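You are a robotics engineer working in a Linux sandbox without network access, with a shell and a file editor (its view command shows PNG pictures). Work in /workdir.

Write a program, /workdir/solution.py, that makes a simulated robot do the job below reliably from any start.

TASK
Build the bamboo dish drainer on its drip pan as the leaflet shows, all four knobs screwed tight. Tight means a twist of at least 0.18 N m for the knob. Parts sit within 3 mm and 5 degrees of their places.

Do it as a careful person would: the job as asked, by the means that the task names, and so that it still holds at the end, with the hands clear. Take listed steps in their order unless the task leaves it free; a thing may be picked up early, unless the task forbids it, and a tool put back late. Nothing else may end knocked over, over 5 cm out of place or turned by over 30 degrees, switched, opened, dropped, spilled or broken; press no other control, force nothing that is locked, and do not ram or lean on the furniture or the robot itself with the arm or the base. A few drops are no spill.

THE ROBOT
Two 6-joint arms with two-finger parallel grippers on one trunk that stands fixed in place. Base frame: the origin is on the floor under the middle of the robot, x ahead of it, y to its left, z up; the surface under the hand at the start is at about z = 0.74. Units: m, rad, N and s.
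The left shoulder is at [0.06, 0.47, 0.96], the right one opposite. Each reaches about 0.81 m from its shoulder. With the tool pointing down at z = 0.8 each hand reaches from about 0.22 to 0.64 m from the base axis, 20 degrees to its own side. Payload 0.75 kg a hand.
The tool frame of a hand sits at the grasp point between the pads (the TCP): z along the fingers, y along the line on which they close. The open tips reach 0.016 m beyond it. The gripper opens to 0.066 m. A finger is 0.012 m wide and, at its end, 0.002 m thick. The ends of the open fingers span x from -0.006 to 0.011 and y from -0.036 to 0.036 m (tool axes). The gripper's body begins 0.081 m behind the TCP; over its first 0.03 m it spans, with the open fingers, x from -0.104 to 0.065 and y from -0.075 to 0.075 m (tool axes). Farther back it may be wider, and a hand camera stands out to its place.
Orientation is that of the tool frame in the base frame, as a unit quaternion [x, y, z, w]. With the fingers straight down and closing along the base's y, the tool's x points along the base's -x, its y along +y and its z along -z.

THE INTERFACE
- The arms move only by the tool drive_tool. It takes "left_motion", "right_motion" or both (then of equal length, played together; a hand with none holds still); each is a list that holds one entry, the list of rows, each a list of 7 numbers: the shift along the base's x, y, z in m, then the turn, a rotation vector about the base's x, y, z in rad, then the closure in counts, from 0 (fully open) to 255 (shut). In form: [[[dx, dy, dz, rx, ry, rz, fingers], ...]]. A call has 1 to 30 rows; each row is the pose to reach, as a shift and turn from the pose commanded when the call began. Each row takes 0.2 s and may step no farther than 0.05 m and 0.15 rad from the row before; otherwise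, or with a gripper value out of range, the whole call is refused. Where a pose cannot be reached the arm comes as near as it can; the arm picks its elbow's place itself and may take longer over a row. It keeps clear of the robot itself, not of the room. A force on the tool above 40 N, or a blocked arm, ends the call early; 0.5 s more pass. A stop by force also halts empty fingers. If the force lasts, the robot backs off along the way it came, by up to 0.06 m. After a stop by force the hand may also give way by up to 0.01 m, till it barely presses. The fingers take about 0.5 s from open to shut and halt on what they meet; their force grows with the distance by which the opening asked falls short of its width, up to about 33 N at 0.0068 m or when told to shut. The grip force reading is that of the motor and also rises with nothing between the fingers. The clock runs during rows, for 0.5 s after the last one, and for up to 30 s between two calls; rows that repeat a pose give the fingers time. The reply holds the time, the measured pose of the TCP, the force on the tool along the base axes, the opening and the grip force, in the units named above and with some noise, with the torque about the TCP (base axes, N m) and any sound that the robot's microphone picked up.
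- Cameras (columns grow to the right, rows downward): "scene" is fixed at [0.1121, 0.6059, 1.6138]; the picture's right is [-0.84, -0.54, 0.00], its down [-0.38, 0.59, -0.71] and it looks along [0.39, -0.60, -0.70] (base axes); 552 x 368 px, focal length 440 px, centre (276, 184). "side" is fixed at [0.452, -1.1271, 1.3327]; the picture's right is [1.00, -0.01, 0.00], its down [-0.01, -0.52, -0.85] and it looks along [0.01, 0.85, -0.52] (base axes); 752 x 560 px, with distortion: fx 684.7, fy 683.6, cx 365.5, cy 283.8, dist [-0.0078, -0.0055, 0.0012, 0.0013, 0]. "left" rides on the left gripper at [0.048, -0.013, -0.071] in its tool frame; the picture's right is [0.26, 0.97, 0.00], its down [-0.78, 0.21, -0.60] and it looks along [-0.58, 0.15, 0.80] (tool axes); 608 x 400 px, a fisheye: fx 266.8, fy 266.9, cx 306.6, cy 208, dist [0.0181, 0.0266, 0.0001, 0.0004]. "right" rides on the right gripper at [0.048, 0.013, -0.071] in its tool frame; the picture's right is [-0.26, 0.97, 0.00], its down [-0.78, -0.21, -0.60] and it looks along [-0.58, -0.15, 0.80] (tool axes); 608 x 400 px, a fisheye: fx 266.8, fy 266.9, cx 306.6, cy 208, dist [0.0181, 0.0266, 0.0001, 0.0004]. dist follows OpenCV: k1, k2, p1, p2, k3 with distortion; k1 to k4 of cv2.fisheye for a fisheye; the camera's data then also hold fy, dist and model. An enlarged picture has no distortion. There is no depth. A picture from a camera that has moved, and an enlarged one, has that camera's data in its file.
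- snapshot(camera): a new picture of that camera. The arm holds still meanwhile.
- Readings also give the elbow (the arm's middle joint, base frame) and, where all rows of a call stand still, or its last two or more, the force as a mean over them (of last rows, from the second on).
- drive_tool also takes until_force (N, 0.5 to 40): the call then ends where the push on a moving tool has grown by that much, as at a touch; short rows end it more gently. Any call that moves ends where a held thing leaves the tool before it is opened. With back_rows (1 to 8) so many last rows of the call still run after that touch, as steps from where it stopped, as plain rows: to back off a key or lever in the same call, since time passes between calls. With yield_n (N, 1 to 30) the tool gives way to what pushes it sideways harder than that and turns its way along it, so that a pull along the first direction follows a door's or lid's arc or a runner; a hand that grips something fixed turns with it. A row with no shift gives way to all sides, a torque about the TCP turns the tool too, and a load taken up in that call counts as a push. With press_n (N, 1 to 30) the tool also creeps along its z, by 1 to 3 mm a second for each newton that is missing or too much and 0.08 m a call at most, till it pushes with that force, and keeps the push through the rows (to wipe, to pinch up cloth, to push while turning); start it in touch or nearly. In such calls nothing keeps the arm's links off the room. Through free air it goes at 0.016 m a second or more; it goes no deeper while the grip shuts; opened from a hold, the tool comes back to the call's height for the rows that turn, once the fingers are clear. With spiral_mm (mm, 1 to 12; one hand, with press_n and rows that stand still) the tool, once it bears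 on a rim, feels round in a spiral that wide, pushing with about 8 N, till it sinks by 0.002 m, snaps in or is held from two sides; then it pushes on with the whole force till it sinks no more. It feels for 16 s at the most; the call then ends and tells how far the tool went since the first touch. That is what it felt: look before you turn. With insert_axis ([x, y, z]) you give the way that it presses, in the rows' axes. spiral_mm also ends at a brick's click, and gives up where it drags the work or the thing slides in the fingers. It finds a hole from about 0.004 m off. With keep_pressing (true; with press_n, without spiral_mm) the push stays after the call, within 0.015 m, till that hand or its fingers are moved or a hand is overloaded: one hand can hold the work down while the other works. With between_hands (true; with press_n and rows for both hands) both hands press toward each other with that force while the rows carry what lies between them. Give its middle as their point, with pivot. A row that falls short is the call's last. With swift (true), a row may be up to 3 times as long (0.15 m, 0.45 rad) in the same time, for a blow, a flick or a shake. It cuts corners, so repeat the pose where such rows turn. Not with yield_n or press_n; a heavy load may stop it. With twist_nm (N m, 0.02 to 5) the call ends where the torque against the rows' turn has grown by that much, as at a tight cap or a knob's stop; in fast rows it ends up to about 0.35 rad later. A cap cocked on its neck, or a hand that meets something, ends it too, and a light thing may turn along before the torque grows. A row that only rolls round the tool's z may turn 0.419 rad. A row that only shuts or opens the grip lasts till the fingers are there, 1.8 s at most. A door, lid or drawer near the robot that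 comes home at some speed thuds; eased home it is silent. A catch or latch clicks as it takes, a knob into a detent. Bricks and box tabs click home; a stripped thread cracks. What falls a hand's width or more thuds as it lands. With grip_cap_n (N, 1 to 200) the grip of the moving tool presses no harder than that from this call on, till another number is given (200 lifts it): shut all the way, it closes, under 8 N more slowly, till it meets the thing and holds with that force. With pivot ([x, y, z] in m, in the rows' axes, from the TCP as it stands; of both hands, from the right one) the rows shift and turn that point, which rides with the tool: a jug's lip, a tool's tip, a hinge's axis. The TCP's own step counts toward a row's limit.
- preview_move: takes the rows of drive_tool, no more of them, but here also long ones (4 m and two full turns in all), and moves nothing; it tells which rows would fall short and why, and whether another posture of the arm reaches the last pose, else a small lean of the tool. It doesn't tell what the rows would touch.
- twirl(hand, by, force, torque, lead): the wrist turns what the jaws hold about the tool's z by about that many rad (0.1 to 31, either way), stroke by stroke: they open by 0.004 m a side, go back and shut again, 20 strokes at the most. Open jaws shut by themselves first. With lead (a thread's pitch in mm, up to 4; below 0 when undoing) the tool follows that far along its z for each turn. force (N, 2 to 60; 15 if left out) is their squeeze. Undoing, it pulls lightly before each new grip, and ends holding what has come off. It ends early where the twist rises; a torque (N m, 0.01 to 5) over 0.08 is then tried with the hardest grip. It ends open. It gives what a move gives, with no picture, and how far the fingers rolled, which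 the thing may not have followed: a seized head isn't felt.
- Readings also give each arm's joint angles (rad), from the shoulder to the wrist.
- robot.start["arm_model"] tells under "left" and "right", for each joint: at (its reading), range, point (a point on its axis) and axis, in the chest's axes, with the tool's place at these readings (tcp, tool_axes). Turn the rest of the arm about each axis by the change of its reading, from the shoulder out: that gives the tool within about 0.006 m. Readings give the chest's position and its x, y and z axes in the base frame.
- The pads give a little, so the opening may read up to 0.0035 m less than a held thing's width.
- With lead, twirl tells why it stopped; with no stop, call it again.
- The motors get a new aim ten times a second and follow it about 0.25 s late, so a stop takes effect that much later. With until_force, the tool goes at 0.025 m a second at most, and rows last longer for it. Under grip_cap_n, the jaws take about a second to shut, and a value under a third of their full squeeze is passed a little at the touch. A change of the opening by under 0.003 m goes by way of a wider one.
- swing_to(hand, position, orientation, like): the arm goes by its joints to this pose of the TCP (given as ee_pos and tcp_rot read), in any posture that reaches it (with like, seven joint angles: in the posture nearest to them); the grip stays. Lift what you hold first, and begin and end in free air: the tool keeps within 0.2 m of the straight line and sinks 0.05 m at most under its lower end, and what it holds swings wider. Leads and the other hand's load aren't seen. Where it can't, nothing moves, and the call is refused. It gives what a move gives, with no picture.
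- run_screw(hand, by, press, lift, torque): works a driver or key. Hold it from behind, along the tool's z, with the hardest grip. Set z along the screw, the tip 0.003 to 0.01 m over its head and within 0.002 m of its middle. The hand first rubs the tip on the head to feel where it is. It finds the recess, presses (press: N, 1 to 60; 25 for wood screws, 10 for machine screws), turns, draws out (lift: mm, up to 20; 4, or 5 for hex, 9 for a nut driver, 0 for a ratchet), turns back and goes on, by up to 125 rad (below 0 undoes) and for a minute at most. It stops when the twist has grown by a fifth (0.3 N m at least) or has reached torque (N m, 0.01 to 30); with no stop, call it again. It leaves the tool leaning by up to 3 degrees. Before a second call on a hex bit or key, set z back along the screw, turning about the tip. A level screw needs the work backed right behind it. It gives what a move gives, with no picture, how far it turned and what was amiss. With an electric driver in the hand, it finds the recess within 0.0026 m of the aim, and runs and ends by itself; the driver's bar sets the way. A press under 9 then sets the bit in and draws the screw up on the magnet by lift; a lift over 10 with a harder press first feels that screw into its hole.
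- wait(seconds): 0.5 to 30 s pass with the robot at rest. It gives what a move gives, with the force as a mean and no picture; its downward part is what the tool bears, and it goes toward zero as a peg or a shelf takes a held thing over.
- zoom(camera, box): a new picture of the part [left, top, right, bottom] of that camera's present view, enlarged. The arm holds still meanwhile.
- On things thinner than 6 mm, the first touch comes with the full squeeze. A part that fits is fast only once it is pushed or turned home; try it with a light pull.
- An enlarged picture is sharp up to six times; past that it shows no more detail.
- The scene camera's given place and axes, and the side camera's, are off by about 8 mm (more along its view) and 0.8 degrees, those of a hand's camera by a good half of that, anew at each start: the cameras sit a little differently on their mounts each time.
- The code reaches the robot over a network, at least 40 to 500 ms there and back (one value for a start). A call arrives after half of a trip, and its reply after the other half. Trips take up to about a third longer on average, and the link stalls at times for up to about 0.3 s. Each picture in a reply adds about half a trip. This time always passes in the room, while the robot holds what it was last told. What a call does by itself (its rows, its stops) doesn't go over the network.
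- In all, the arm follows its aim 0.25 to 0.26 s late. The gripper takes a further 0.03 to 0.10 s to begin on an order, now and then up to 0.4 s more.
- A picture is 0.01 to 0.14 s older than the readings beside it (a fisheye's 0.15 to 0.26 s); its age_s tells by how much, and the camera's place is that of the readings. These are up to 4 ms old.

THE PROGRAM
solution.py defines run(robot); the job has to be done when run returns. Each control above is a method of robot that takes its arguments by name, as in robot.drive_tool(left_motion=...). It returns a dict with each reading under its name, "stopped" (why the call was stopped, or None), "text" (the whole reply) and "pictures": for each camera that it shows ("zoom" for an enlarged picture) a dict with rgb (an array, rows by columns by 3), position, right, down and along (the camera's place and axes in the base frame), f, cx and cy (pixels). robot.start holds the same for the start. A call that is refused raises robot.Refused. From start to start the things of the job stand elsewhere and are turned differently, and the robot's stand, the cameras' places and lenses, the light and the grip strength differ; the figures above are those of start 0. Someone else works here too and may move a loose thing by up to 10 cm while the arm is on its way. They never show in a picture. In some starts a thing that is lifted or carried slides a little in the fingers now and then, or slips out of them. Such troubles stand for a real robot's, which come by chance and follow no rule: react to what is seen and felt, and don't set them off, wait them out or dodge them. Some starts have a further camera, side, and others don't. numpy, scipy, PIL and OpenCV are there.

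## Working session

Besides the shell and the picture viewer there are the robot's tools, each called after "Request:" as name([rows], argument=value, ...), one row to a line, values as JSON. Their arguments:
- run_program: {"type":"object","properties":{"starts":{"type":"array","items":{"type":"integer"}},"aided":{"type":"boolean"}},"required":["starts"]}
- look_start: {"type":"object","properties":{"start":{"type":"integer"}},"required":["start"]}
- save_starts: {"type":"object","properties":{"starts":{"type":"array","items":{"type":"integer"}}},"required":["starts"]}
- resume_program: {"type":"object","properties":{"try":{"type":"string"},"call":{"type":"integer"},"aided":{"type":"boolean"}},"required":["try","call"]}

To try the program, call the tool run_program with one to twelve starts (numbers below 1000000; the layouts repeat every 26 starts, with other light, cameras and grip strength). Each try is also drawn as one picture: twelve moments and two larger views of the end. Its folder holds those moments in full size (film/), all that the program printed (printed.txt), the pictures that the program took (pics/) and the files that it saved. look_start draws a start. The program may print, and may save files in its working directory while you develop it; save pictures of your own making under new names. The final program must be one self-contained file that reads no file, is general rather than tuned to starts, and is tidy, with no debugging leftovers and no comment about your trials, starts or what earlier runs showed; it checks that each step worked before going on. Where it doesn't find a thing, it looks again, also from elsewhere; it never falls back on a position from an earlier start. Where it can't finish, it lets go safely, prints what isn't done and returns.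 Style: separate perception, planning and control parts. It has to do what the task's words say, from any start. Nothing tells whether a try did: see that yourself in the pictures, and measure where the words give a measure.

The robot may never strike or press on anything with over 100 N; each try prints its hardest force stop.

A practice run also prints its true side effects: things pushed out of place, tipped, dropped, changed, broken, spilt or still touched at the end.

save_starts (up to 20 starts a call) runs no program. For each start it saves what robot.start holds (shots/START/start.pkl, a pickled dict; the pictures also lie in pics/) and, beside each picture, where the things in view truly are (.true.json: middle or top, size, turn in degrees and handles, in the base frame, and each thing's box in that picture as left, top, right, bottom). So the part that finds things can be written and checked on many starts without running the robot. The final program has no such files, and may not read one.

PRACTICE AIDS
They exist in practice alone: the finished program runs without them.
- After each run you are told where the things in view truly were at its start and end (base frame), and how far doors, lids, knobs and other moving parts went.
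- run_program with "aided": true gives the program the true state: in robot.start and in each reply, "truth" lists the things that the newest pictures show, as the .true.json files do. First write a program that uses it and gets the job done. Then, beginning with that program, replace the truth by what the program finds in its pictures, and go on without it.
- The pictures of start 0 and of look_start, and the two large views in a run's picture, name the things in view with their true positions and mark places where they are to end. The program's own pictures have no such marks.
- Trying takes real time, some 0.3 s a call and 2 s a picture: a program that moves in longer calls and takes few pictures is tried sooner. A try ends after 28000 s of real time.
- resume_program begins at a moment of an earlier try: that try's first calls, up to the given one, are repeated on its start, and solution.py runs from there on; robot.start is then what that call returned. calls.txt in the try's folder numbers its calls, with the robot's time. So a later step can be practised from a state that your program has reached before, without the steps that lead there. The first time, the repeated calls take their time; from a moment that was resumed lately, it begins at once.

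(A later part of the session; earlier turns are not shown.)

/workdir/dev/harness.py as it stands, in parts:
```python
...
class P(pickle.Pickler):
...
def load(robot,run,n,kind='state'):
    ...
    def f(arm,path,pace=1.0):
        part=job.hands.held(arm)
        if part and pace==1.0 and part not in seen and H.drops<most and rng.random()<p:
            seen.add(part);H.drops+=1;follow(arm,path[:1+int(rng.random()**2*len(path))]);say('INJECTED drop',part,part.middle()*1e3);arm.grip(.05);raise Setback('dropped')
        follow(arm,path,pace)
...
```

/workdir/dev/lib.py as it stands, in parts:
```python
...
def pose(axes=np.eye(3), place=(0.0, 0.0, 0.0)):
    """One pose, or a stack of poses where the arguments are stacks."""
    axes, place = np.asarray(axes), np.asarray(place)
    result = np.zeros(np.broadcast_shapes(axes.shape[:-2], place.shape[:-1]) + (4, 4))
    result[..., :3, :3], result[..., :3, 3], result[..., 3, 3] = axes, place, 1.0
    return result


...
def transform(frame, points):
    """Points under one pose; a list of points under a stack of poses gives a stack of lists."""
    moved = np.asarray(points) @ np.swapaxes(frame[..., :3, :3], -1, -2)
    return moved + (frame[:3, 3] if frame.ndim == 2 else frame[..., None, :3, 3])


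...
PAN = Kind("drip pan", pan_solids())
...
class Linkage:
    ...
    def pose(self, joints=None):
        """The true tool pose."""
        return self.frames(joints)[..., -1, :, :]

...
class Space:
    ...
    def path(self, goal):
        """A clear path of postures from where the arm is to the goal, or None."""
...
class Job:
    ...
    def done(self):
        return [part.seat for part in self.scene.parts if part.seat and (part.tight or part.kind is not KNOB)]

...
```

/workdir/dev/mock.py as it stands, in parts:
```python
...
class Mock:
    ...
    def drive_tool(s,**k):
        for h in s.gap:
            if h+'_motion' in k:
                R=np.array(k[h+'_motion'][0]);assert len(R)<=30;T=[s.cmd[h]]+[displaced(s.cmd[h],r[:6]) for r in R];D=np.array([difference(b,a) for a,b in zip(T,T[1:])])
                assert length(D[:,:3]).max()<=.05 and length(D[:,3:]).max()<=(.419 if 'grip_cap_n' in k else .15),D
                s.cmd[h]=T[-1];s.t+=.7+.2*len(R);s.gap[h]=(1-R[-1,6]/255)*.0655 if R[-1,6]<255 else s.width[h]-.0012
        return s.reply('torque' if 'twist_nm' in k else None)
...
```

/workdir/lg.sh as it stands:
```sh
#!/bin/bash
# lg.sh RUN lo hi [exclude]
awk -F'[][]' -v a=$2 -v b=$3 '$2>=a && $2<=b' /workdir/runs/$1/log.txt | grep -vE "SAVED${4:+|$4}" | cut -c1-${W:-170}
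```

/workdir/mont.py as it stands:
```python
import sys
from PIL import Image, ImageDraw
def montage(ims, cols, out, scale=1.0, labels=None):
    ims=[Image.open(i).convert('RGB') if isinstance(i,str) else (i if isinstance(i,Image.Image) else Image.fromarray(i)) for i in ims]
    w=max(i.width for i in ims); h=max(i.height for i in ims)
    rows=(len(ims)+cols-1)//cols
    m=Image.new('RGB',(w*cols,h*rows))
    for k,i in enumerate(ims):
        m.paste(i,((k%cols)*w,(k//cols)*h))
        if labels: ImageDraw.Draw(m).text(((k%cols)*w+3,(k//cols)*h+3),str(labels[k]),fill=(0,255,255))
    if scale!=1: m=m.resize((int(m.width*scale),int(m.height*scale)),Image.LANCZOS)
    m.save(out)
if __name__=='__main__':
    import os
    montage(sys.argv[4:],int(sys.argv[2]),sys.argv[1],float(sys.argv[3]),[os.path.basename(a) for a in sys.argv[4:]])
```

View /workdir/pics/m1.png

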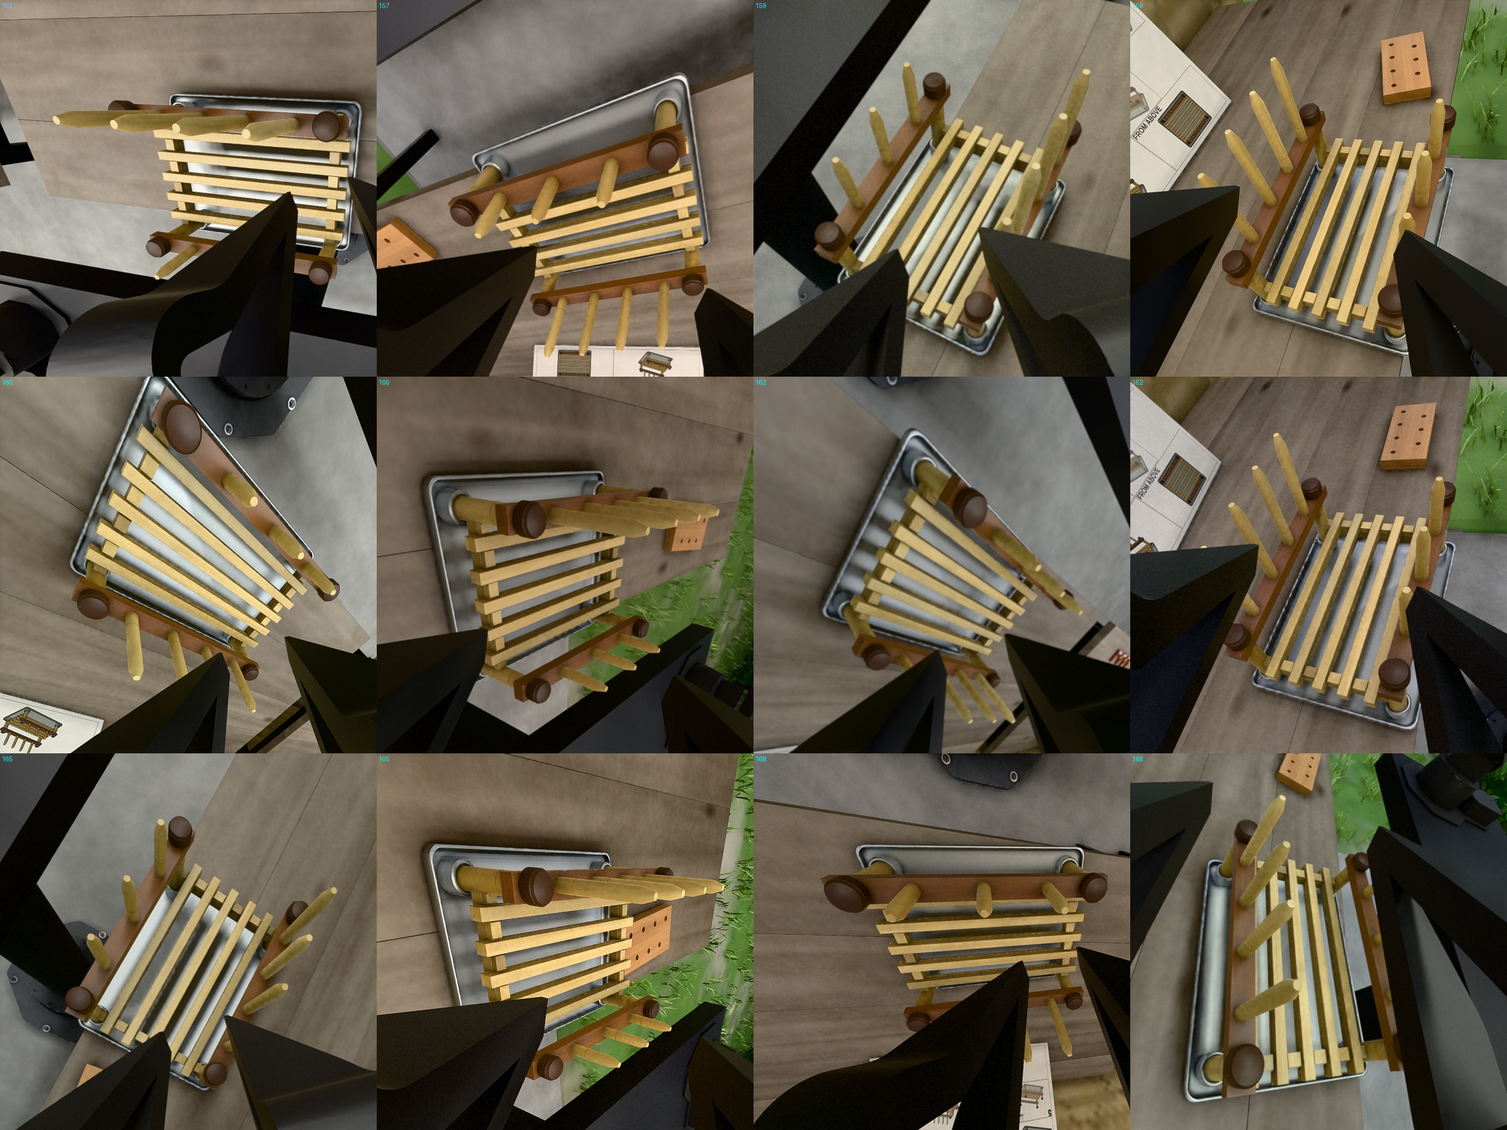

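View /workdir/pics/m2.png

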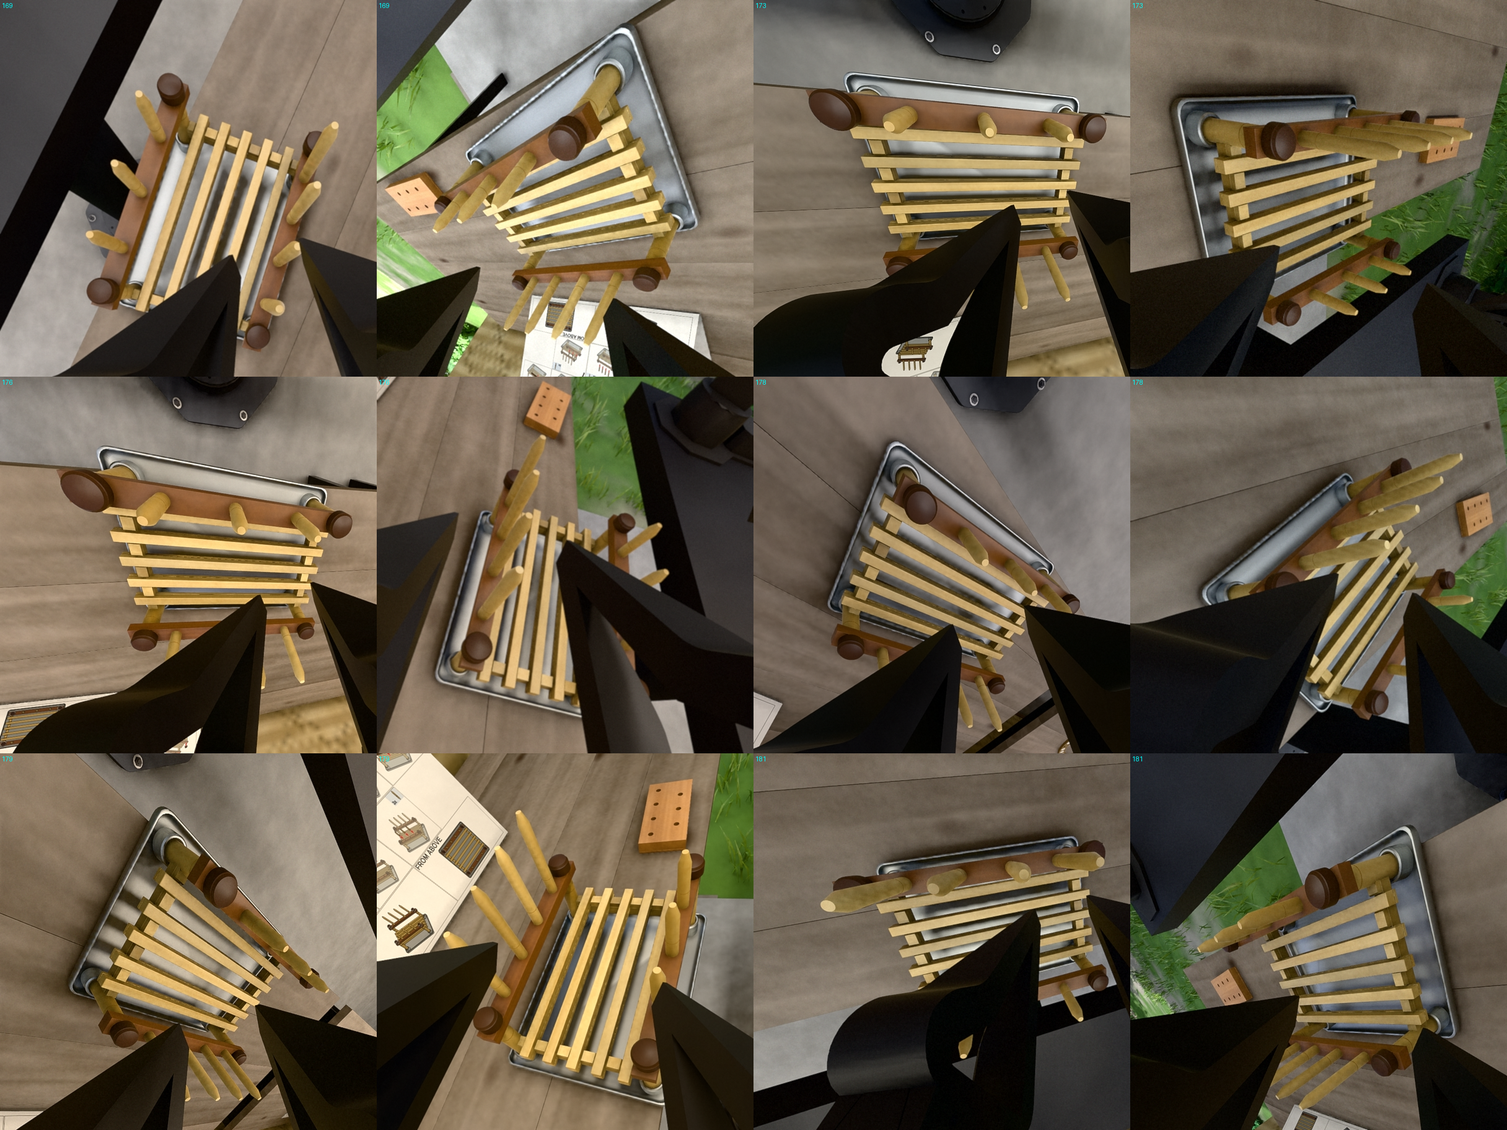

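```bash
cd /workdir/dev && cat > drift.py <<'E'
import sys; sys.path.insert(0,'/workdir/dev')
from harness import *
for d in sorted(glob.glob('/workdir/runs/%s_*'%sys.argv[1])):
    run=os.path.basename(d);o=[];last=None
    for n in sorted(int(f.split('_')[-1][:-4]) for f in glob.glob(d+'/state_*.pkl')):
        job,x=load(None,run,n);s=job.scene
        if not s.pan.located or s.table is None: continue
        k=len(job.done());over=(s.table[0,0]-transform(s.pan.pose(),PAN.corners)[:,0].min())*1e3
        if k!=last and k in(1,2,7,9,10,11,12,13,17,20): o.append('%d:%d'%(k,over))
        last=k
    print(run,' '.join(o))
E
python3 drift.py '03[13]'; grep -h "stroke.* True [-0-9]" ../runs/033_start13[24]/log.txt | cut -c1-80;  W=130 ../lg.sh 033_start140 660 730 "look|lowered|CALL"
```

```text
031_start1 1:7 2:6 7:7 9:6 10:5 11:16 12:26 13:27 17:27 20:27
031_start111 1:3 2:2 7:3 9:3 10:23 11:26 12:26 13:-35 17:-36 20:-36
031_start112 1:0 2:1 7:1 9:1 10:9 11:12 12:13 13:-1 17:0 20:0
031_start118 1:1 2:8 7:8 9:8 10:8 11:11 12:68 13:-28 17:-28 20:-28
031_start120 1:3 2:2 7:3 9:3 10:-2 11:2 12:0 13:5 17:5 20:5
031_start128 1:4 2:4 7:6 9:4 10:13 11:23 12:62 13:14 17:13 20:15
031_start21 1:4 2:4 7:4 9:4 10:6 11:17 12:19 13:48 17:48 20:48
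031_start22 1:4 2:3 7:3 9:3 10:7 11:3 12:5 13:3 17:3 20:3
033_start132 1:1 2:2 7:3 9:3 10:3 11:4 12:9 13:9 17:9 20:9
033_start134 1:1 2:0 7:1 9:0 10:0 11:1 12:4 13:4 17:5 20:4
033_start136 
033_start139 1:0 2:1 7:1 9:0 10:3 11:2 12:8 13:19 17:19 20:19
033_start140 1:6 2:6 7:6 9:6 10:11 11:13 12:19 13:19 17:19 20:19
033_start141 1:2 2:5 7:3 9:2 10:6 11:13 12:14 13:15 17:16 20:15
033_start143 1:1 2:1 7:3 9:2 10:10 11:12 12:15 13:23 17:22 20:23
033_start145 1:4 2:3 7:3 9:3 10:3 11:7 12:7 13:14 17:14 20:14
[554]    stroke False True -0.01486 0.0258 -2.532 [0.0 -1.2 0.7] [1.8 4.0 21.0] 
[635]    stroke False True -0.0829 0.0258 -2.491 [0.1 -0.4 0.4] [-4.0 -0.8 20.0]
[731]    stroke False True -0.04262 0.0263 -2.684 [0.1 -0.2 0.4] [-0.4 2.3 20.8]
[831]    stroke False True -0.02672 0.026 -2.741 [0.1 -0.3 0.7] [-4.9 -1.9 19.6]
[665]    stroke False True -0.0409 0.0262 -2.677 [0.2 -1.0 0.3] [-0.4 3.1 21.8] 
[741]    stroke False True -0.000718 0.0259 -2.481 [0.1 0.2 0.6] [-3.3 0.2 21.7]
[816]    stroke False True -0.0216 0.0262 -2.694 [-0.2 -0.3 0.6] [-3.6 -1.4 20.1
[912]    stroke False True 0.004419 0.0262 -2.837 [0.1 -0.5 0.6] [-1.2 0.5 24.2]
[660]     recapture knob 233/62
[660]    sighted: in hand [-0.7 0.7 -0.3 -32.9 -37.2 0.1] doubt 0.31 off [-0.4 0.8 23.2]
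[672]     recapture knob 276/52
[672]     recapture knob 314/75
[672]    seated knob [0.1 -0.9 6.5] [4.9 -12.9]
[672] OP screw knob (0.49,0.10,-44) left t 1102 real 1326 cpu 94
[679]    stroke False False 0.02276 0.0269 2.891 [0.2 -0.6 5.9] [-1.6 1.2 26.6] [3.4 -3.4 6.3]
[683]    stroke False False 0.01122 0.0262 2.894 [0.1 -0.2 5.2] [0.1 0.7 29.3] [-2.8 3.0 1.9]
[688]    stroke False False 0.04881 0.0259 2.888 [0.1 -0.2 4.5] [-2.1 1.0 21.2] [-6.3 6.2 0.4]
[695]    stroke False False 0.06386 0.0259 2.892 [0.3 -0.4 3.9] [-2.0 1.5 18.7] [1.9 -0.1 -0.7]
[700]    stroke False False 0.02747 0.0003 2.889 [0.2 -0.4 3.0] [2.7 -4.5 35.1] [3.4 -3.5 6.1]
[704]    seated knob [-0.0 -0.0 2.7] [-9.1 -19.9]
[704] SETBACK a knob hasn't come tight
[704] OP screw knob (0.48,0.10,-42) left t 1176 real 1424 cpu 95
[712]    stroke False False 0.01474 0.0259 2.892 [0.2 -0.6 2.6] [-2.8 1.8 18.3] [4.0 -3.9 4.7]
[717]    stroke False False -0.007086 0.0262 -0.2024 [0.2 -0.3 1.9] [-1.5 -0.1 27.7] [-7.0 7.2 -3.0]
[722]    stroke False False 0.02731 0.0262 -0.1998 [0.2 -0.5 1.4] [0.7 0.3 26.3] [4.7 -4.4 4.2]
[727]    stroke False False 0.01796 0.0269 -0.2055 [0.3 -0.6 1.5] [-2.1 0.7 27.2] [-1.2 0.8 -1.2]
```

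```bash
cd /workdir && cat > sheet.py <<'E'
import sys,glob,os
from mont import montage
from PIL import Image
d='runs/'+sys.argv[1];lo,hi,cols=map(int,sys.argv[2:5])
zs=[int(l.split()[0]) for l in open(d+'/calls.txt') if 'zoom' in l]
fs=sorted(glob.glob(d+'/pics/*_zoom.png'),key=lambda f:int(os.path.basename(f).split('_')[0]))
S=1560//cols;sel=[(n,f) for n,f in zip(zs,fs) if lo<=n<=hi]
montage([Image.open(f).convert('RGB').resize((S,S),Image.LANCZOS) for n,f in sel],cols,'pics/m1.png',1,[n for n,f in sel])
E
cat > pattern.py <<'E'
import sys
d='runs/'+sys.argv[1];o='';t0=0
for l in open(d+'/calls.txt'):
    w=l.split();n=int(w[0]);t=float(w[1])
    if n%100==1: o+='\n%4d '%n
    o+='.' if w[3]=='zoom' else str(min(int(t-t0),9));t0=t
print(o)
E
python3 pattern.py 036_start159; python3 pattern.py 036_start165
```

```text
   1 24.2.2.3.3.2.2.4.23.2.2.2.2.2.1.4.9.11111112.1111.9.11111113.11111.9.42.3.3.4.9.1111011160.1111.9.11
 101 1114.2111.7.1111114.31113133331122.2.4.2.8.1111111.1111.32.1011141111112..9.1111712..14..11111..15..
 201 1111111111..14..1111111..11..4.11112.1111.4.11111452..13..111011111111..21..23..3.1111111131..13..11
 301 10111..11..4.11111345..16..1011111111..11..4.11101143..13..11111..11..4.1111112623..13..1111111011..
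 401 21..72.111111633..14..111111..14..11111111..14..1111101111..11..22..3.11111141..15..111111111111..11
 501 ..4.11011144..36..34..11111111111..11..33..3.111163..13..111111..42.1.11164.11164.164.11164.11064.11
 601 172.1172.11072.11152.111911..3.1111141..15..11110111111..561.1.1164.1164.11164.111164.11164.101164.1
 701 93.152.1911..2..3..3.111111622..13..111111..362.1.1164.11164.10164.1111164.1164.164.11172.111152.111
 801 711..70.111111122..12..11111011111..362.1.164.164.1164.11164.1164.1132.1161.172.111172.11172.11191.1
 901 1311..33..4.1111111232..14..1111111011..11..3.11112433..16..111110..11..3.11111237..160..110111..11.
1001 .3.1112443..13..111111..11..44..3.111221..44..5111111111..41..3.1111254..14..211111111..21..3.111112
1101 432..14..1111111101..11..43..23

   1 24.2.2.3.3.2.2.5.33.2.2.2.2.2.2.4.9.111114.2111.7.111113.1111.32.11111311113..9.1111115..12..2111111
 101 ..11..4.1111112.1111.4.11111111614..13..111111111111..11..23..2.111111132..16..1111111..11..6.111116
 201 1..16..11111111..11..4.11111141..16..111111111..11..72.11111634..15..11111..11..72.111112623..13..11
 301 11111..21..23..6.111135..14..161..11111111..11..3.111144..15..3111111..14..1111111..11..22..3.111115
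 401 3..14..111111..42.1.164.11164.1164.184.1164.111164.11172.1152.11711..3.1111111612..13..1111111111..5
 501 3.1.164.164.1164.11164.1164.1164.111192.1162.1811..5.111132..12..21111111..31.1.11164.11164.1164.116
 601 4.164.164.111173.1152.11911..5.11116.3111117.1111.43.1111143..13..111111..561.1.164.1111164.1111164.
 701 164.194.1164.172.152.1111911..32..4.111232..16..1111111..11..3.1112433..14..111111..11..3.111245..12
 801 ..1111111111..11..5.1112632..12..1111111111..11..261..5.1112343..12..111111111..11..5.111232..13..11
 901 111..11..7.11112433..14..111111111..11..42..32
```

```bash
cd /workdir && python3 sheet.py 036_start159 60 152 5; sed -n 108,136p runs/036_start159/calls.txt | tr '\n' ';'
```

```text
108 235.3 s drive_tool;109 236.5 s drive_tool;110 237.1 s zoom;111 244.6 s drive_tool;112 244.9 s zoom;113 246.2 s drive_tool;114 247.2 s drive_tool;115 248.4 s drive_tool;116 249.4 s drive_tool;117 250.6 s drive_tool;118 252.0 s drive_tool;119 256.9 s drive_tool;120 257.2 s zoom;121 261.0 s drive_tool;122 262.4 s drive_tool;123 263.4 s drive_tool;124 264.4 s drive_tool;125 267.6 s drive_tool;126 268.7 s drive_tool;127 271.7 s drive_tool;128 274.8 s drive_tool;129 278.3 s drive_tool;130 281.9 s drive_tool;131 283.1 s drive_tool;132 284.3 s drive_tool;133 286.9 s drive_tool;134 289.5 s drive_tool;135 289.9 s zoom;136 292.3 s drive_tool;
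```

View /workdir/pics/m1.png

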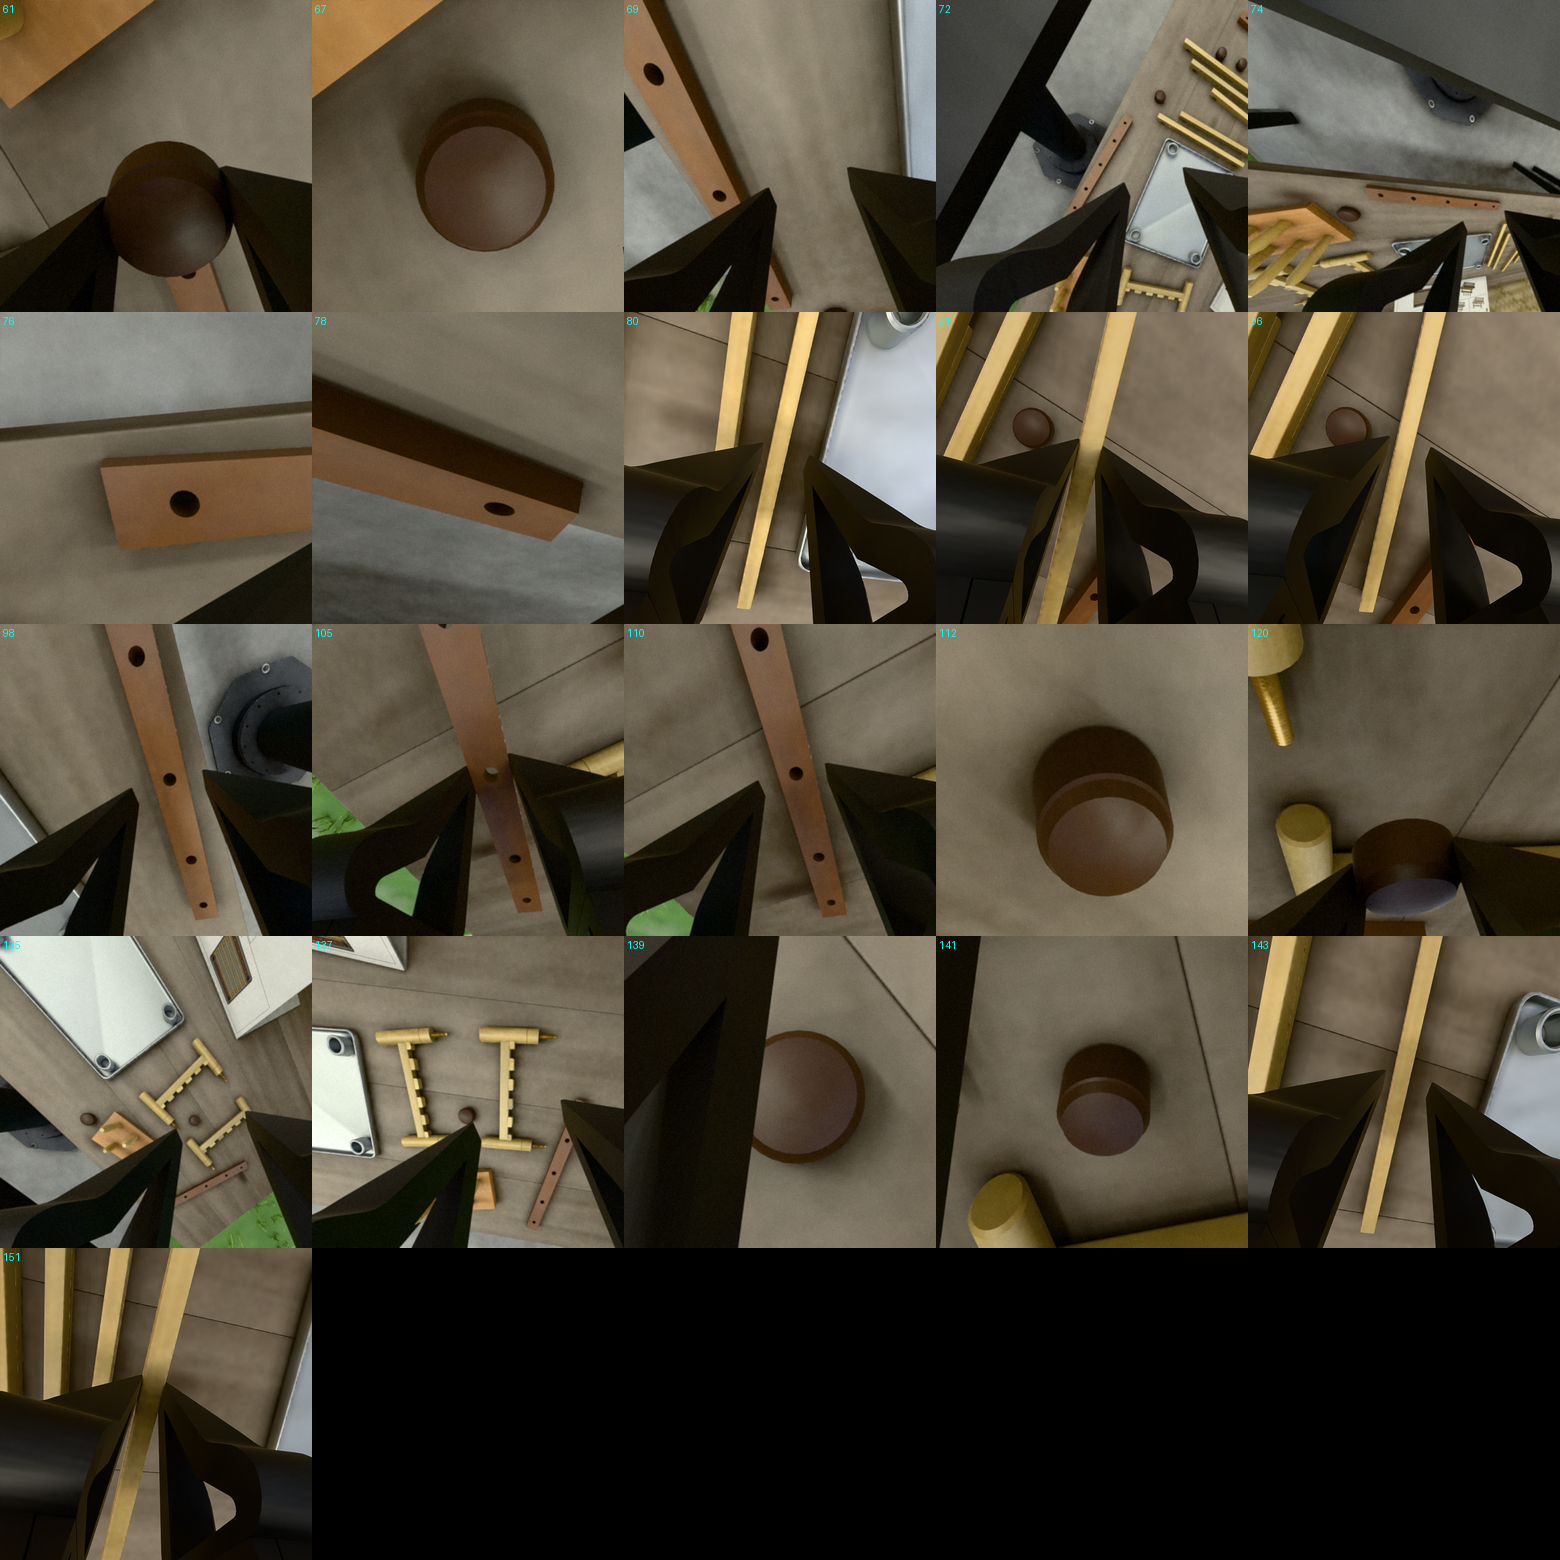

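```bash
cd /workdir && for n in 176 181 178 157 160 168; do echo -n "== $n"; python3 pattern.py 036_start$n; done
```

```text
== 176
   1 45.2.2.4.3.2.2.5.33.2.2.3.3.2.2.5.9.1111116.1111.9.111116.1111.9.111111122.3.4.5.9.1111114.2111.9.9.
 101 1111111173.1111.6.11115113.2.4.6.5.1111112.2111111111.21111111533..1111116.1111.2.5.5.11112.21111111
 201 .43.11111116111113..9.1111714..14..111111111111..11..6.11111111463..13..111111111111..21..32..4.1111
 301 52..25..1111111111..21..3.1111143112.3.5.2.6.21112112.3.5.2.5.1111134..13..211111..21..4.1111142..25
 401 ..1111111111..11..5.1111142..15..1111111111..21..4.11111111464..23..1111111111..21..41..5.111133..15
 501 ..311111111111..21..6.1111173..15..2111111111..21..32..4.111164..13..11111111111..372.1.11184.1154.2
 601 11184.2154.21174.21173.2193.2173.21172.2192.2192.1192.11611..4.111143..15..111111..42.1.164.2154.216
 701 4.2154.1154.2154.11183.2162.21192.182.172.1172.172.1122.2182.2122.21182.222.282.22111..1.1.121.1182.
 801 1122.282.222.211182.2122.282.2122.21192.1121.1192.1121.2182.221.2192.121.1192.122.219211..1.1.122.11
 901 92.1122.1182.2122.21192.122.292.111192.192.222.11611..5.1111155..24..111111111..473.1.1154.1154.1154
1001 .11164.254.1154.11173.111142.111192.122.11611..4.111171.1111.44.311111724..14..1111121..472.1.111115
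1101 4.1111154.211154.154.1154.2132.1172.2154.2173.11811..43..7.1111254..25..211111..21..5.1111266..13..1
1201 11111..21..6.1112353..12..2111111..21..6.11112733..12..13..23..111111111..21..32..6.111232..23..1111
1301 11..21..4.11111234..24..21111..21..6.1112452..15..11111111..21..33..43
== 181
   1 34.2.2.3.3.2.2.4.23.2.2.2.2.2.1.4.9.111116.1111.9.11114.1111.9.1111116.1111.8.111111163.2111.32.2.91
 101 .111111164.1111.4.11111112.1111.34.11115111114..9.1111613..14..1111111..11..5.1111111453..13..211111
 201 111111..11..22..4.11111612..15..1111111..11..2.11111335..14..111111..11..4.111111142..13..11111..11.
 301 .5.11111132..15..111111..11..5.11111011142.2.4.5.3.111153..13..111111111..11..21..4.111141..13..1111
 401 111..11..5.11111113625..12..11111111..114.11111.1.11111122..35..111111111..15..11111111..11..32..72.
 501 1111602..14..111111..32.1.154.1174.1154.11174.1154.1192.1192.11162.111162.191.1191.181.1181.1182.191
 601 .1191.1191.11811..4.1111153..161..11111111..362.1.154.154.1154.1154.1154.1154.1162.1132.1182.1111911
 701 ..71.111116.1111.362.211123..13..111111..53.1.154.1154.1154.11154.1174.1174.1172.152.1181.181.181.11
 801 181.181.181.111.181.111.1181.181.1111111..1.1.111.181.111.181.111.11181.1111.171.111.181.111.1182.11
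 901 1.182.1111.181.121.1181.1111.18111..1.1.111.181.111.1181.111.1191.11111.181.111.181.1111.1411..6.111
1001 126.2111.43.211111111603..12..111111..46.1.154.154.1154.1154.1154.1164.1172.1152.1181.181.181.1191.1
1101 191.1181.1191.191.1191.111191.1191.1118211..1.1.1131.1811..33..4.111233..13..11111111..14..11111..11
1201 ..3.1111233..13..11111111..11..6.111234..23..11111..11..4.111112342..13..1111111111..11..32..4.11123
1301 3..13..11111..11..4.111263..13..1111111111..11..6.1112363..12..11111111..11..22..32
== 178
   1 35.2.2.4.3.2.2.5.33.2.2.3.3.2.2.4.9.11111115.1111.83.1111111173.1111.34.111311114..9.111151..14..111
 101 1111..11..5.1111173..13..11111111..31..32..3.1111151..12..11111..21..2.11113743..15..11111111..16..1
 201 1111111111..12..21111111111..23..1111..12..1111111111..21..82.1111113733..211111122..13..11111111..2
 301 1..84.111111113733..2111122..12..11111111..14..2111111111..21..83.1111113733..2111122..13..11111..21
 401 ..272..4.11111714..13..11111111..21..5.1111111334..11121122..52..1111111..21..33..4.2111111133..12..
 501 111111..571.1.184.1194.2174.11164.11174.111183.11193.111183.11162.111911..71.111113.11111111.42.3.3.
 601 6.3.7.111111133.1111112.3111113.143.5.4.2.64.1111111.5.2.53.11111124..174..111111..7.2111134113.4.5.
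 701 5.6.1.164.1164.11164.1164.111164.11183.1183.211193.1152.192.2121.2111211..45.11111112.21111.43.4.2.4
 801 .3.6.1111145..15..111111..472.1.164.211164.1164.11164.211164.193.1173.21173.2162.11911..7.11112.1111
 901 .371.11151111113..4.11111152..12..1111111111..35..111111111..15..211111..51.1.11164.2164.1164.11164.
1001 11164.111154.1111172.2173.111162.11111911..43..6.111233..13..1111111111..12..111111111..31..6.111123
1101 743..13..1111111111..13..11111..11..74.11123743..12..111111..21..5.111111124.1111.6.111112344..21111
1201 11135..14..1111111111..21..45..5.11111242..15..1111111111..21..4.1111112443..33..1111111..21..4.1111
1301 2352..14..111111..21..32..42
== 157
   1 34.2.2.3.3.2.2.4.23.2.2.2.2.2.1.4.9.1111111113.1111.9.111101122.2.4.3.9.111111114.1111.3.3.9.11112.1
 101 111.9.11111114.1111.7.1011160.1111.9.111160.1111.7.1111115.1111.33.1111151111113..9.1111111612..12..
 201 1111111111..14..11111111..11..4.11111463..11111162..13..11111111..31..33..4.1111161..14..1111111111.
 301 .11..4.1111111335..15..11111111..15..1111111111..11..3.1111132..14..11111111..11..4.111142..13..1111
 401 ..15..1111111111..11..4.11124152..13..111111111..13..11111111111..11..22..3.1111142..15..1111111..13
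 501 ..13..1111111111111..11..4.111134..14..11111111..14..111111111..11..32..2.1111111145..12..1111111..3
 601 2.1.1164.1164.11164.11164.1164.164.1183.1111152.111911..3.111122..12..11111111111..42.1.164.11164.11
 701 164.1164.11164.11172.11182.111192.11142.1811..6.1111142..12..1111111..362.1.164.1111164.11164.111115
 801 3.1161.111164.11164.11172.1162.11111711..3.111111132..13..11111111..461.1.164.1164.1164.164.1164.111
 901 64.172.1111162.111911..34..5.111231..12..1111111111..11..2.11111252..24..11111111111..14..1111111..1
1001 1..4.11112343..15..1111111..14..11111..11..4.1112343..14..1111111111..11..22..6.111253..12..11111..1
1101 1..6.1111233..160..1111111111..11..3.1112463..13..1111111111..13..111111..11..34..33
== 160
   1 34.2.2.3.3.2.2.5.33.2.2.2.2.2.2.4.9.1111115.1111.9.11115.1111.9.11114.1111.9.11116.1111.9.1111111113
 101 .1111.7.11111121124.3.5.3.7.111111113.111111.6.11111750123.4.6.2.8.111111364..11111174.1111.44.11116
 201 1111112..862.111111115..9.111162..14..11111111..31..6.11111111462..13..1111111111..11..24..3.3.11111
 301 1153..13..111111..11..4.111111143..13..111111..11..4.1111111454..14..11111111..11..5.261.111111163..
 401 15..11111..11..5.2.1111333..17..1111111111..11..26..5.11111152..13..111111111111..11..4.111111111134
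 501 .2.4.5.2.111133..12..11111111111..11..35..4.1111111144..12..11111111111..42.1.154.1154.11154.11164.1
 601 154.164.11173.1111162.111911..4.11111124..14..11111111..35.1.154.11154.1164.164.11154.11173.111193.1
 701 193.11172.11172.1121.1192.1121.11511..6.111143..14..111111111..562.1.154.1154.11154.1154.1154.111154
 801 .1172.11152.111911..4.111152..33..11111111111..41.1.1154.1154.1154.154.1154.172.111173.11173.11152.1
 901 181.1111.182.1121.1511..32..3.111232..14..1111111111..11..5.11112443..15..2111111..21..4.111255..270
1001 ..111111111..11..4.1112443..13..11111..11..272..6.1112353..12..31111..11..5.1112333..14..13..1111111
1101 11..21..4.111263..13..1111111111..24..1111111111..11..22..32
== 168
   1 35.2.2.3.3.2.2.5.33.2.2.3.2.2.2.4.9.111116.1111.9.1111115.1111.9.11111114.11111.7.1111116.1111.91.11
 101 11173.2111.93.111174.1111.6.1111114.1111.33.11115111113..9.11111712..171..1111111..11..5.111114713..
 201 13..11111111..171..22143.4.52..13..11111111111..12..22..5.11111152..16..111111..11..5.111115..13..11
 301 1111111..11..5.1111343..12..111111..11..73.1111741..14..1111111111..13..1111111..11..82.1111171.1111
 401 .1.11111141..15..111111111..11..23..4.111142..163..11111111111..11..4.111151..12..1111111..41..35..6
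 501 .111111712..13..1111111111..13..111111111..13..111111..561.1.164.164.11164.1174.1164.184.1183.11142.
 601 11711..3.111152..13..111111..561.1.174.1174.1164.1164.1164.1174.1173.1152.1911..6.111153..14..111111
 701 ..463.1.1111164.1164.1164.1111164.111711..73.1.1711..73.1.1164.1111164.1183.1111411..5.11113.1111.44
 801 .11111624..13..1111111111..472.1.1164.11164.11164.111164.111164.1164.1182.111172.1152.11811..43.1111
 901 111211113..32.1.1131.111911..33..3.111242..161..11111..21..4.111112443..171..111111111..11..4.111255
1001 3..22..311111111..21..6.1112743..13..1111111111..11..32..7.111252..14..1111111111..11..6.111232..12.
1101 .1111111..11..5.1111245..15..211111..11..22..43
```

```bash
cd /workdir && sed -n 798,806p runs/036_start181/calls.txt | tr '\n' ';'; cat > solution.py <<'E'
import numpy as np
from scipy.spatial.transform import Rotation
def run(robot):
    r=robot.start
    h=min(('left','right'),key=lambda h:r[h+'_ee_pos'][2])
    ax=Rotation.from_quat(r[h+'_tcp_rot']).as_matrix()[:,2]
    def show(t,r): print(t,'q %.3f twist %.3f'%(r[h+'_joint angles'][-1],-ax@r[h+'_torque']),r[h+'_force'],r[h+'_finger_gap'],r[h+'_grasp_force'],r[h+'_ee_pos'],(r['stopped'] or '')[:30] if t!='start' else '')
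    show('start',r);robot.snapshot(camera=h)
    def roll(a,n=1,still=2,**k):
        rows=[[0,0,0,*(ax*a*min(i+1,n)/n),255] for i in range(n+still)]
        r=robot.drive_tool(**{h+'_motion':[rows]},**k);show('roll %.2f/%d'%(a,n),r)
    roll(0)
    for k in range(2): roll(.1,2)
    roll(.4,4,0);roll(0,1,8);robot.snapshot(camera=h)
    for k in range(14): roll(-.03)
    for k in range(4): roll(-.1)
    robot.snapshot(camera=h)
    for k in range(18): roll(.05)
E
```

```text
798 1488.3 s zoom;799 1489.7 s drive_tool;800 1490.7 s drive_tool;801 1491.7 s drive_tool;802 1499.7 s drive_tool;803 1501.5 s drive_tool;804 1501.8 s zoom;805 1503.2 s drive_tool;806 1511.2 s drive_tool;
```

Request:
resume_program(try="036_start181", call=802, aided=true)

```text
start 181: the program ran to its end; ended at 1552 s after 44 calls; force stops 0; side effects: dishrack knob3 is still touched; picture: runs/037_start181/film.png
truly, at the start (base frame, m): drip pan middle [0.534, -0.255, 0.753], turned -85.0 degrees; end frame middle [0.534, -0.487, 0.75], turned -95.0 degrees; end frame middle [0.584, -0.672, 0.75], turned -97.0 degrees; slat middle [0.517, -0.078, 0.748], turned 2.0 degrees; slat middle [0.515, -0.028, 0.748], turned 4.0 degrees; slat middle [0.441, 0.024, 0.748], turned -1.0 degrees; slat middle [0.501, 0.059, 0.748], turned 1.0 degrees; slat middle [0.502, 0.092, 0.748], turned 0.0 degrees; four-peg rail middle [0.509, 0.138, 0.747], turned 1.0 degrees; long peg middle [0.369, -0.474, 0.803], turned -86.0 degrees; long peg middle [0.372, -0.516, 0.803], turned -86.0 degrees; long peg middle [0.375, -0.558, 0.803], turned -86.0 degrees; long peg middle [0.378, -0.6, 0.803], turned -86.0 degrees; three-peg rail middle [0.344, -0.293, 0.747], turned 78.0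 degrees; short peg middle [0.329, -0.498, 0.786], turned -86.0 degrees; short peg middle [0.332, -0.54, 0.786], turned -86.0 degrees
truly, at the end (base frame, m): drip pan middle [0.352, -0.032, 0.753], turned -90.0 degrees; end frame middle [0.351, 0.083, 0.801], turned 90.0 degrees; end frame middle [0.353, -0.148, 0.801], turned 90.0 degrees; slat middle [0.412, -0.032, 0.793], turned 90.0 degrees; slat middle [0.292, -0.033, 0.793], turned -89.0 degrees; slat middle [0.322, -0.032, 0.793], turned -90.0 degrees; slat middle [0.382, -0.032, 0.793], turned -90.0 degrees; slat middle [0.352, -0.032, 0.793], turned -90.0 degrees; four-peg rail middle [0.437, -0.031, 0.839], turned -90.0 degrees; long peg middle [0.369, -0.474, 0.803], turned -86.0 degrees; long peg middle [0.372, -0.516, 0.803], turned -86.0 degrees; long peg middle [0.375, -0.558, 0.803], turned -86.0 degrees; long peg middle [0.378, -0.6, 0.803], turned -86.0 degrees; three-peg rail middle [0.268, -0.033, 0.839], turned 91.0 degrees; short peg middle [0.329, -0.498, 0.786], turned -86.0 degrees; short peg middle [0.332, -0.54, 0.786], turned -86.0 degrees
124 [-2.8, -2.7, 0.3] 0.0261 19.9 [0.2595, -0.1434, 0.8691] 
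roll -0.03/1 q -2.019 twist -0.145 [-3.2, -0.9, 1.5] 0.0261 20.0 [0.2595, -0.1434, 0.8691] 
roll -0.03/1 q -2.058 twist -0.118 [-0.2, -0.3, 3.0] 0.0261 19.9 [0.2596, -0.1435, 0.8691] 
roll -0.03/1 q -2.084 twist -0.155 [-1.5, -1.0, 3.2] 0.0261 20.1 [0.2596, -0.1435, 0.8691] 
roll -0.03/1 q -2.119 twist -0.143 [-0.9, -1.5, 5.0] 0.0261 19.7 [0.2597, -0.1436, 0.8691] 
roll -0.03/1 q -2.161 twist -0.036 [-2.3, -1.8, 4.5] 0.0261 20.6 [0.2598, -0.1437, 0.8691] 
roll -0.10/1 q -2.255 twist -0.100 [-2.4, -3.2, 4.2] 0.0261 19.7 [0.26, -0.1438, 0.869] 
roll -0.10/1 q -2.372 twist -0.008 [-0.8, -1.3, 2.9] 0.0261 20.1 [0.2603, -0.1442, 0.869] 
roll -0.10/1 q -2.477 twist -0.021 [-0.4, -1.0, 2.6] 0.0261 20.0 [0.2609, -0.1444, 0.8692] 
roll -0.10/1 q -2.576 twist -0.039 [-0.7, -1.7, 1.8] 0.0261 20.1 [0.2612, -0.1446, 0.8692] 
roll 0.05/1 q -2.539 twist 0.056 [-0.1, -0.7, 2.7] 0.0261 20.1 [0.2612, -0.1444, 0.8692] 
roll 0.05/1 q -2.496 twist 0.041 [-1.6, -3.0, 0.4] 0.0261 20.0 [0.2611, -0.1443, 0.8692] 
roll 0.05/1 q -2.436 twist 0.010 [-3.2, -2.7, -0.1] 0.0261 19.5 [0.2609, -0.144, 0.8692] 
roll 0.05/1 q -2.391 twist 0.040 [-1.4, -2.0, 0.0] 0.0261 19.8 [0.2603, -0.1439, 0.869] 
roll 0.05/1 q -2.337 twist -0.012 [-1.6, -3.3, 0.6] 0.0261 20.2 [0.2602, -0.1438, 0.869] 
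roll 0.05/1 q -2.283 twist 0.022 [-1.5, -2.1, -0.1] 0.0261 19.6 [0.2601, -0.1436, 0.869] 
roll 0.05/1 q -2.234 twist 0.069 [-1.9, -0.6, 0.3] 0.0261 20.0 [0.2601, -0.1435, 0.8691] 
roll 0.05/1 q -2.185 twist 0.046 [0.4, 0.6, -0.1] 0.0261 19.9 [0.2602, -0.1436, 0.869] 
roll 0.05/1 q -2.126 twist 0.037 [-0.9, 1.1, 0.2] 0.0261 20.0 [0.2601, -0.1435, 0.869] 
roll 0.05/1 q -2.089 twist 0.109 [-1.3, -0.4, -1.2] 0.0261 19.8 [0.2599, -0.1432, 0.869] 
roll 0.05/1 q -2.030 twist 0.094 [-1.4, -2.0, -0.8] 0.0261 19.9 [0.2599, -0.1431, 0.869] 
roll 0.05/1 q -1.981 twist 0.061 [-2.0, -1.7, 0.1] 0.0261 19.9 [0.2598, -0.1429, 0.869] 
roll 0.05/1 q -1.936 twist 0.167 [-0.7, -0.6, -0.6] 0.0261 20.2 [0.2593, -0.1425, 0.8689] 
roll 0.05/1 q -1.883 twist 0.136 [-1.8, -1.5, -0.1] 0.0261 20.8 [0.2594, -0.1424, 0.8689] 
roll 0.05/1 q -1.833 twist 0.197 [-0.6, 0.4, 0.1] 0.0261 20.4 [0.2593, -0.1422, 0.8689] 
roll 0.05/1 q -1.782 twist 0.207 [0.1, 1.2, -0.1] 0.0261 19.8 [0.2591, -0.1422, 0.8689] 
roll 0.05/1 q -1.740 twist 0.236 [-0.4, -0.8, -0.4] 0.0261 20.5 [0.259, -0.1422, 0.8689] 
roll 0.05/1 q -1.689 twist 0.236 [-0.8, -1.4, -0.7] 0.0261 19.9 [0.2589, -0.1422, 0.8692]
```

```bash
cd /workdir && head -17 runs/037_start181/printed.txt; python3 mont.py pics/m1.png 3 .7 runs/037_start181/pics/*[1-9]_right.png; ls runs/037_start181/pics
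```

```text
start q -2.384 twist 0.183 [-2.1, -2.3, 0.4] 0.0261 19.4 [0.2589, -0.1439, 0.8684] 
roll 0.00/1 q -2.381 twist 0.154 [-2.3, -1.9, 1.2] 0.0261 19.7 [0.259, -0.1437, 0.8685] 
roll 0.10/2 q -2.283 twist 0.242 [-3.0, -2.2, 0.3] 0.0264 19.8 [0.2581, -0.1432, 0.8688] 
roll 0.10/2 q -2.175 twist 0.173 [-1.6, -3.0, 0.0] 0.0267 19.8 [0.2582, -0.1431, 0.8689] 
roll 0.40/4 q -1.747 twist 0.068 [-0.6, 2.2, -0.3] 0.0261 19.9 [0.2573, -0.142, 0.8689] 
roll 0.00/1 q -1.742 twist 0.061 [-1.6, -0.7, 0.9] 0.0261 20.2 [0.2575, -0.142, 0.869] 
roll -0.03/1 q -1.744 twist -0.147 [-2.0, -1.0, -0.1] 0.0261 19.9 [0.2577, -0.142, 0.869] 
roll -0.03/1 q -1.768 twist -0.212 [-1.2, -0.9, 0.6] 0.0261 19.6 [0.2587, -0.1427, 0.869] 
roll -0.03/1 q -1.798 twist -0.203 [-1.4, 0.1, 0.1] 0.0261 20.4 [0.2588, -0.1429, 0.8691] 
roll -0.03/1 q -1.831 twist -0.222 [-3.1, -1.4, 0.7] 0.0261 19.8 [0.2589, -0.1431, 0.8691] 
roll -0.03/1 q -1.864 twist -0.164 [-1.6, -2.5, -0.1] 0.0261 19.5 [0.259, -0.1431, 0.8692] 
roll -0.03/1 q -1.899 twist -0.153 [-3.1, -2.1, 0.6] 0.0261 20.2 [0.2591, -0.1431, 0.8692] 
roll -0.03/1 q -1.925 twist -0.238 [-0.5, -0.3, -0.5] 0.0261 20.2 [0.2595, -0.1432, 0.8693] 
roll -0.03/1 q -1.960 twist -0.205 [-1.2, 0.4, 0.4] 0.0261 19.7 [0.2595, -0.1433, 0.8692] 
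roll -0.03/1 q -1.993 twist -0.124 [-2.8, -2.7, 0.3] 0.0261 19.9 [0.2595, -0.1434, 0.8691] 
roll -0.03/1 q -2.019 twist -0.145 [-3.2, -0.9, 1.5] 0.0261 20.0 [0.2595, -0.1434, 0.8691] 
roll -0.03/1 q -2.058 twist -0.118 [-0.2, -0.3, 3.0] 0.0261 19.9 [0.2596, -0.1435, 0.8691] 
858_right.json
858_right.png
864_right.json
864_right.png
883_right.json
883_right.png
```

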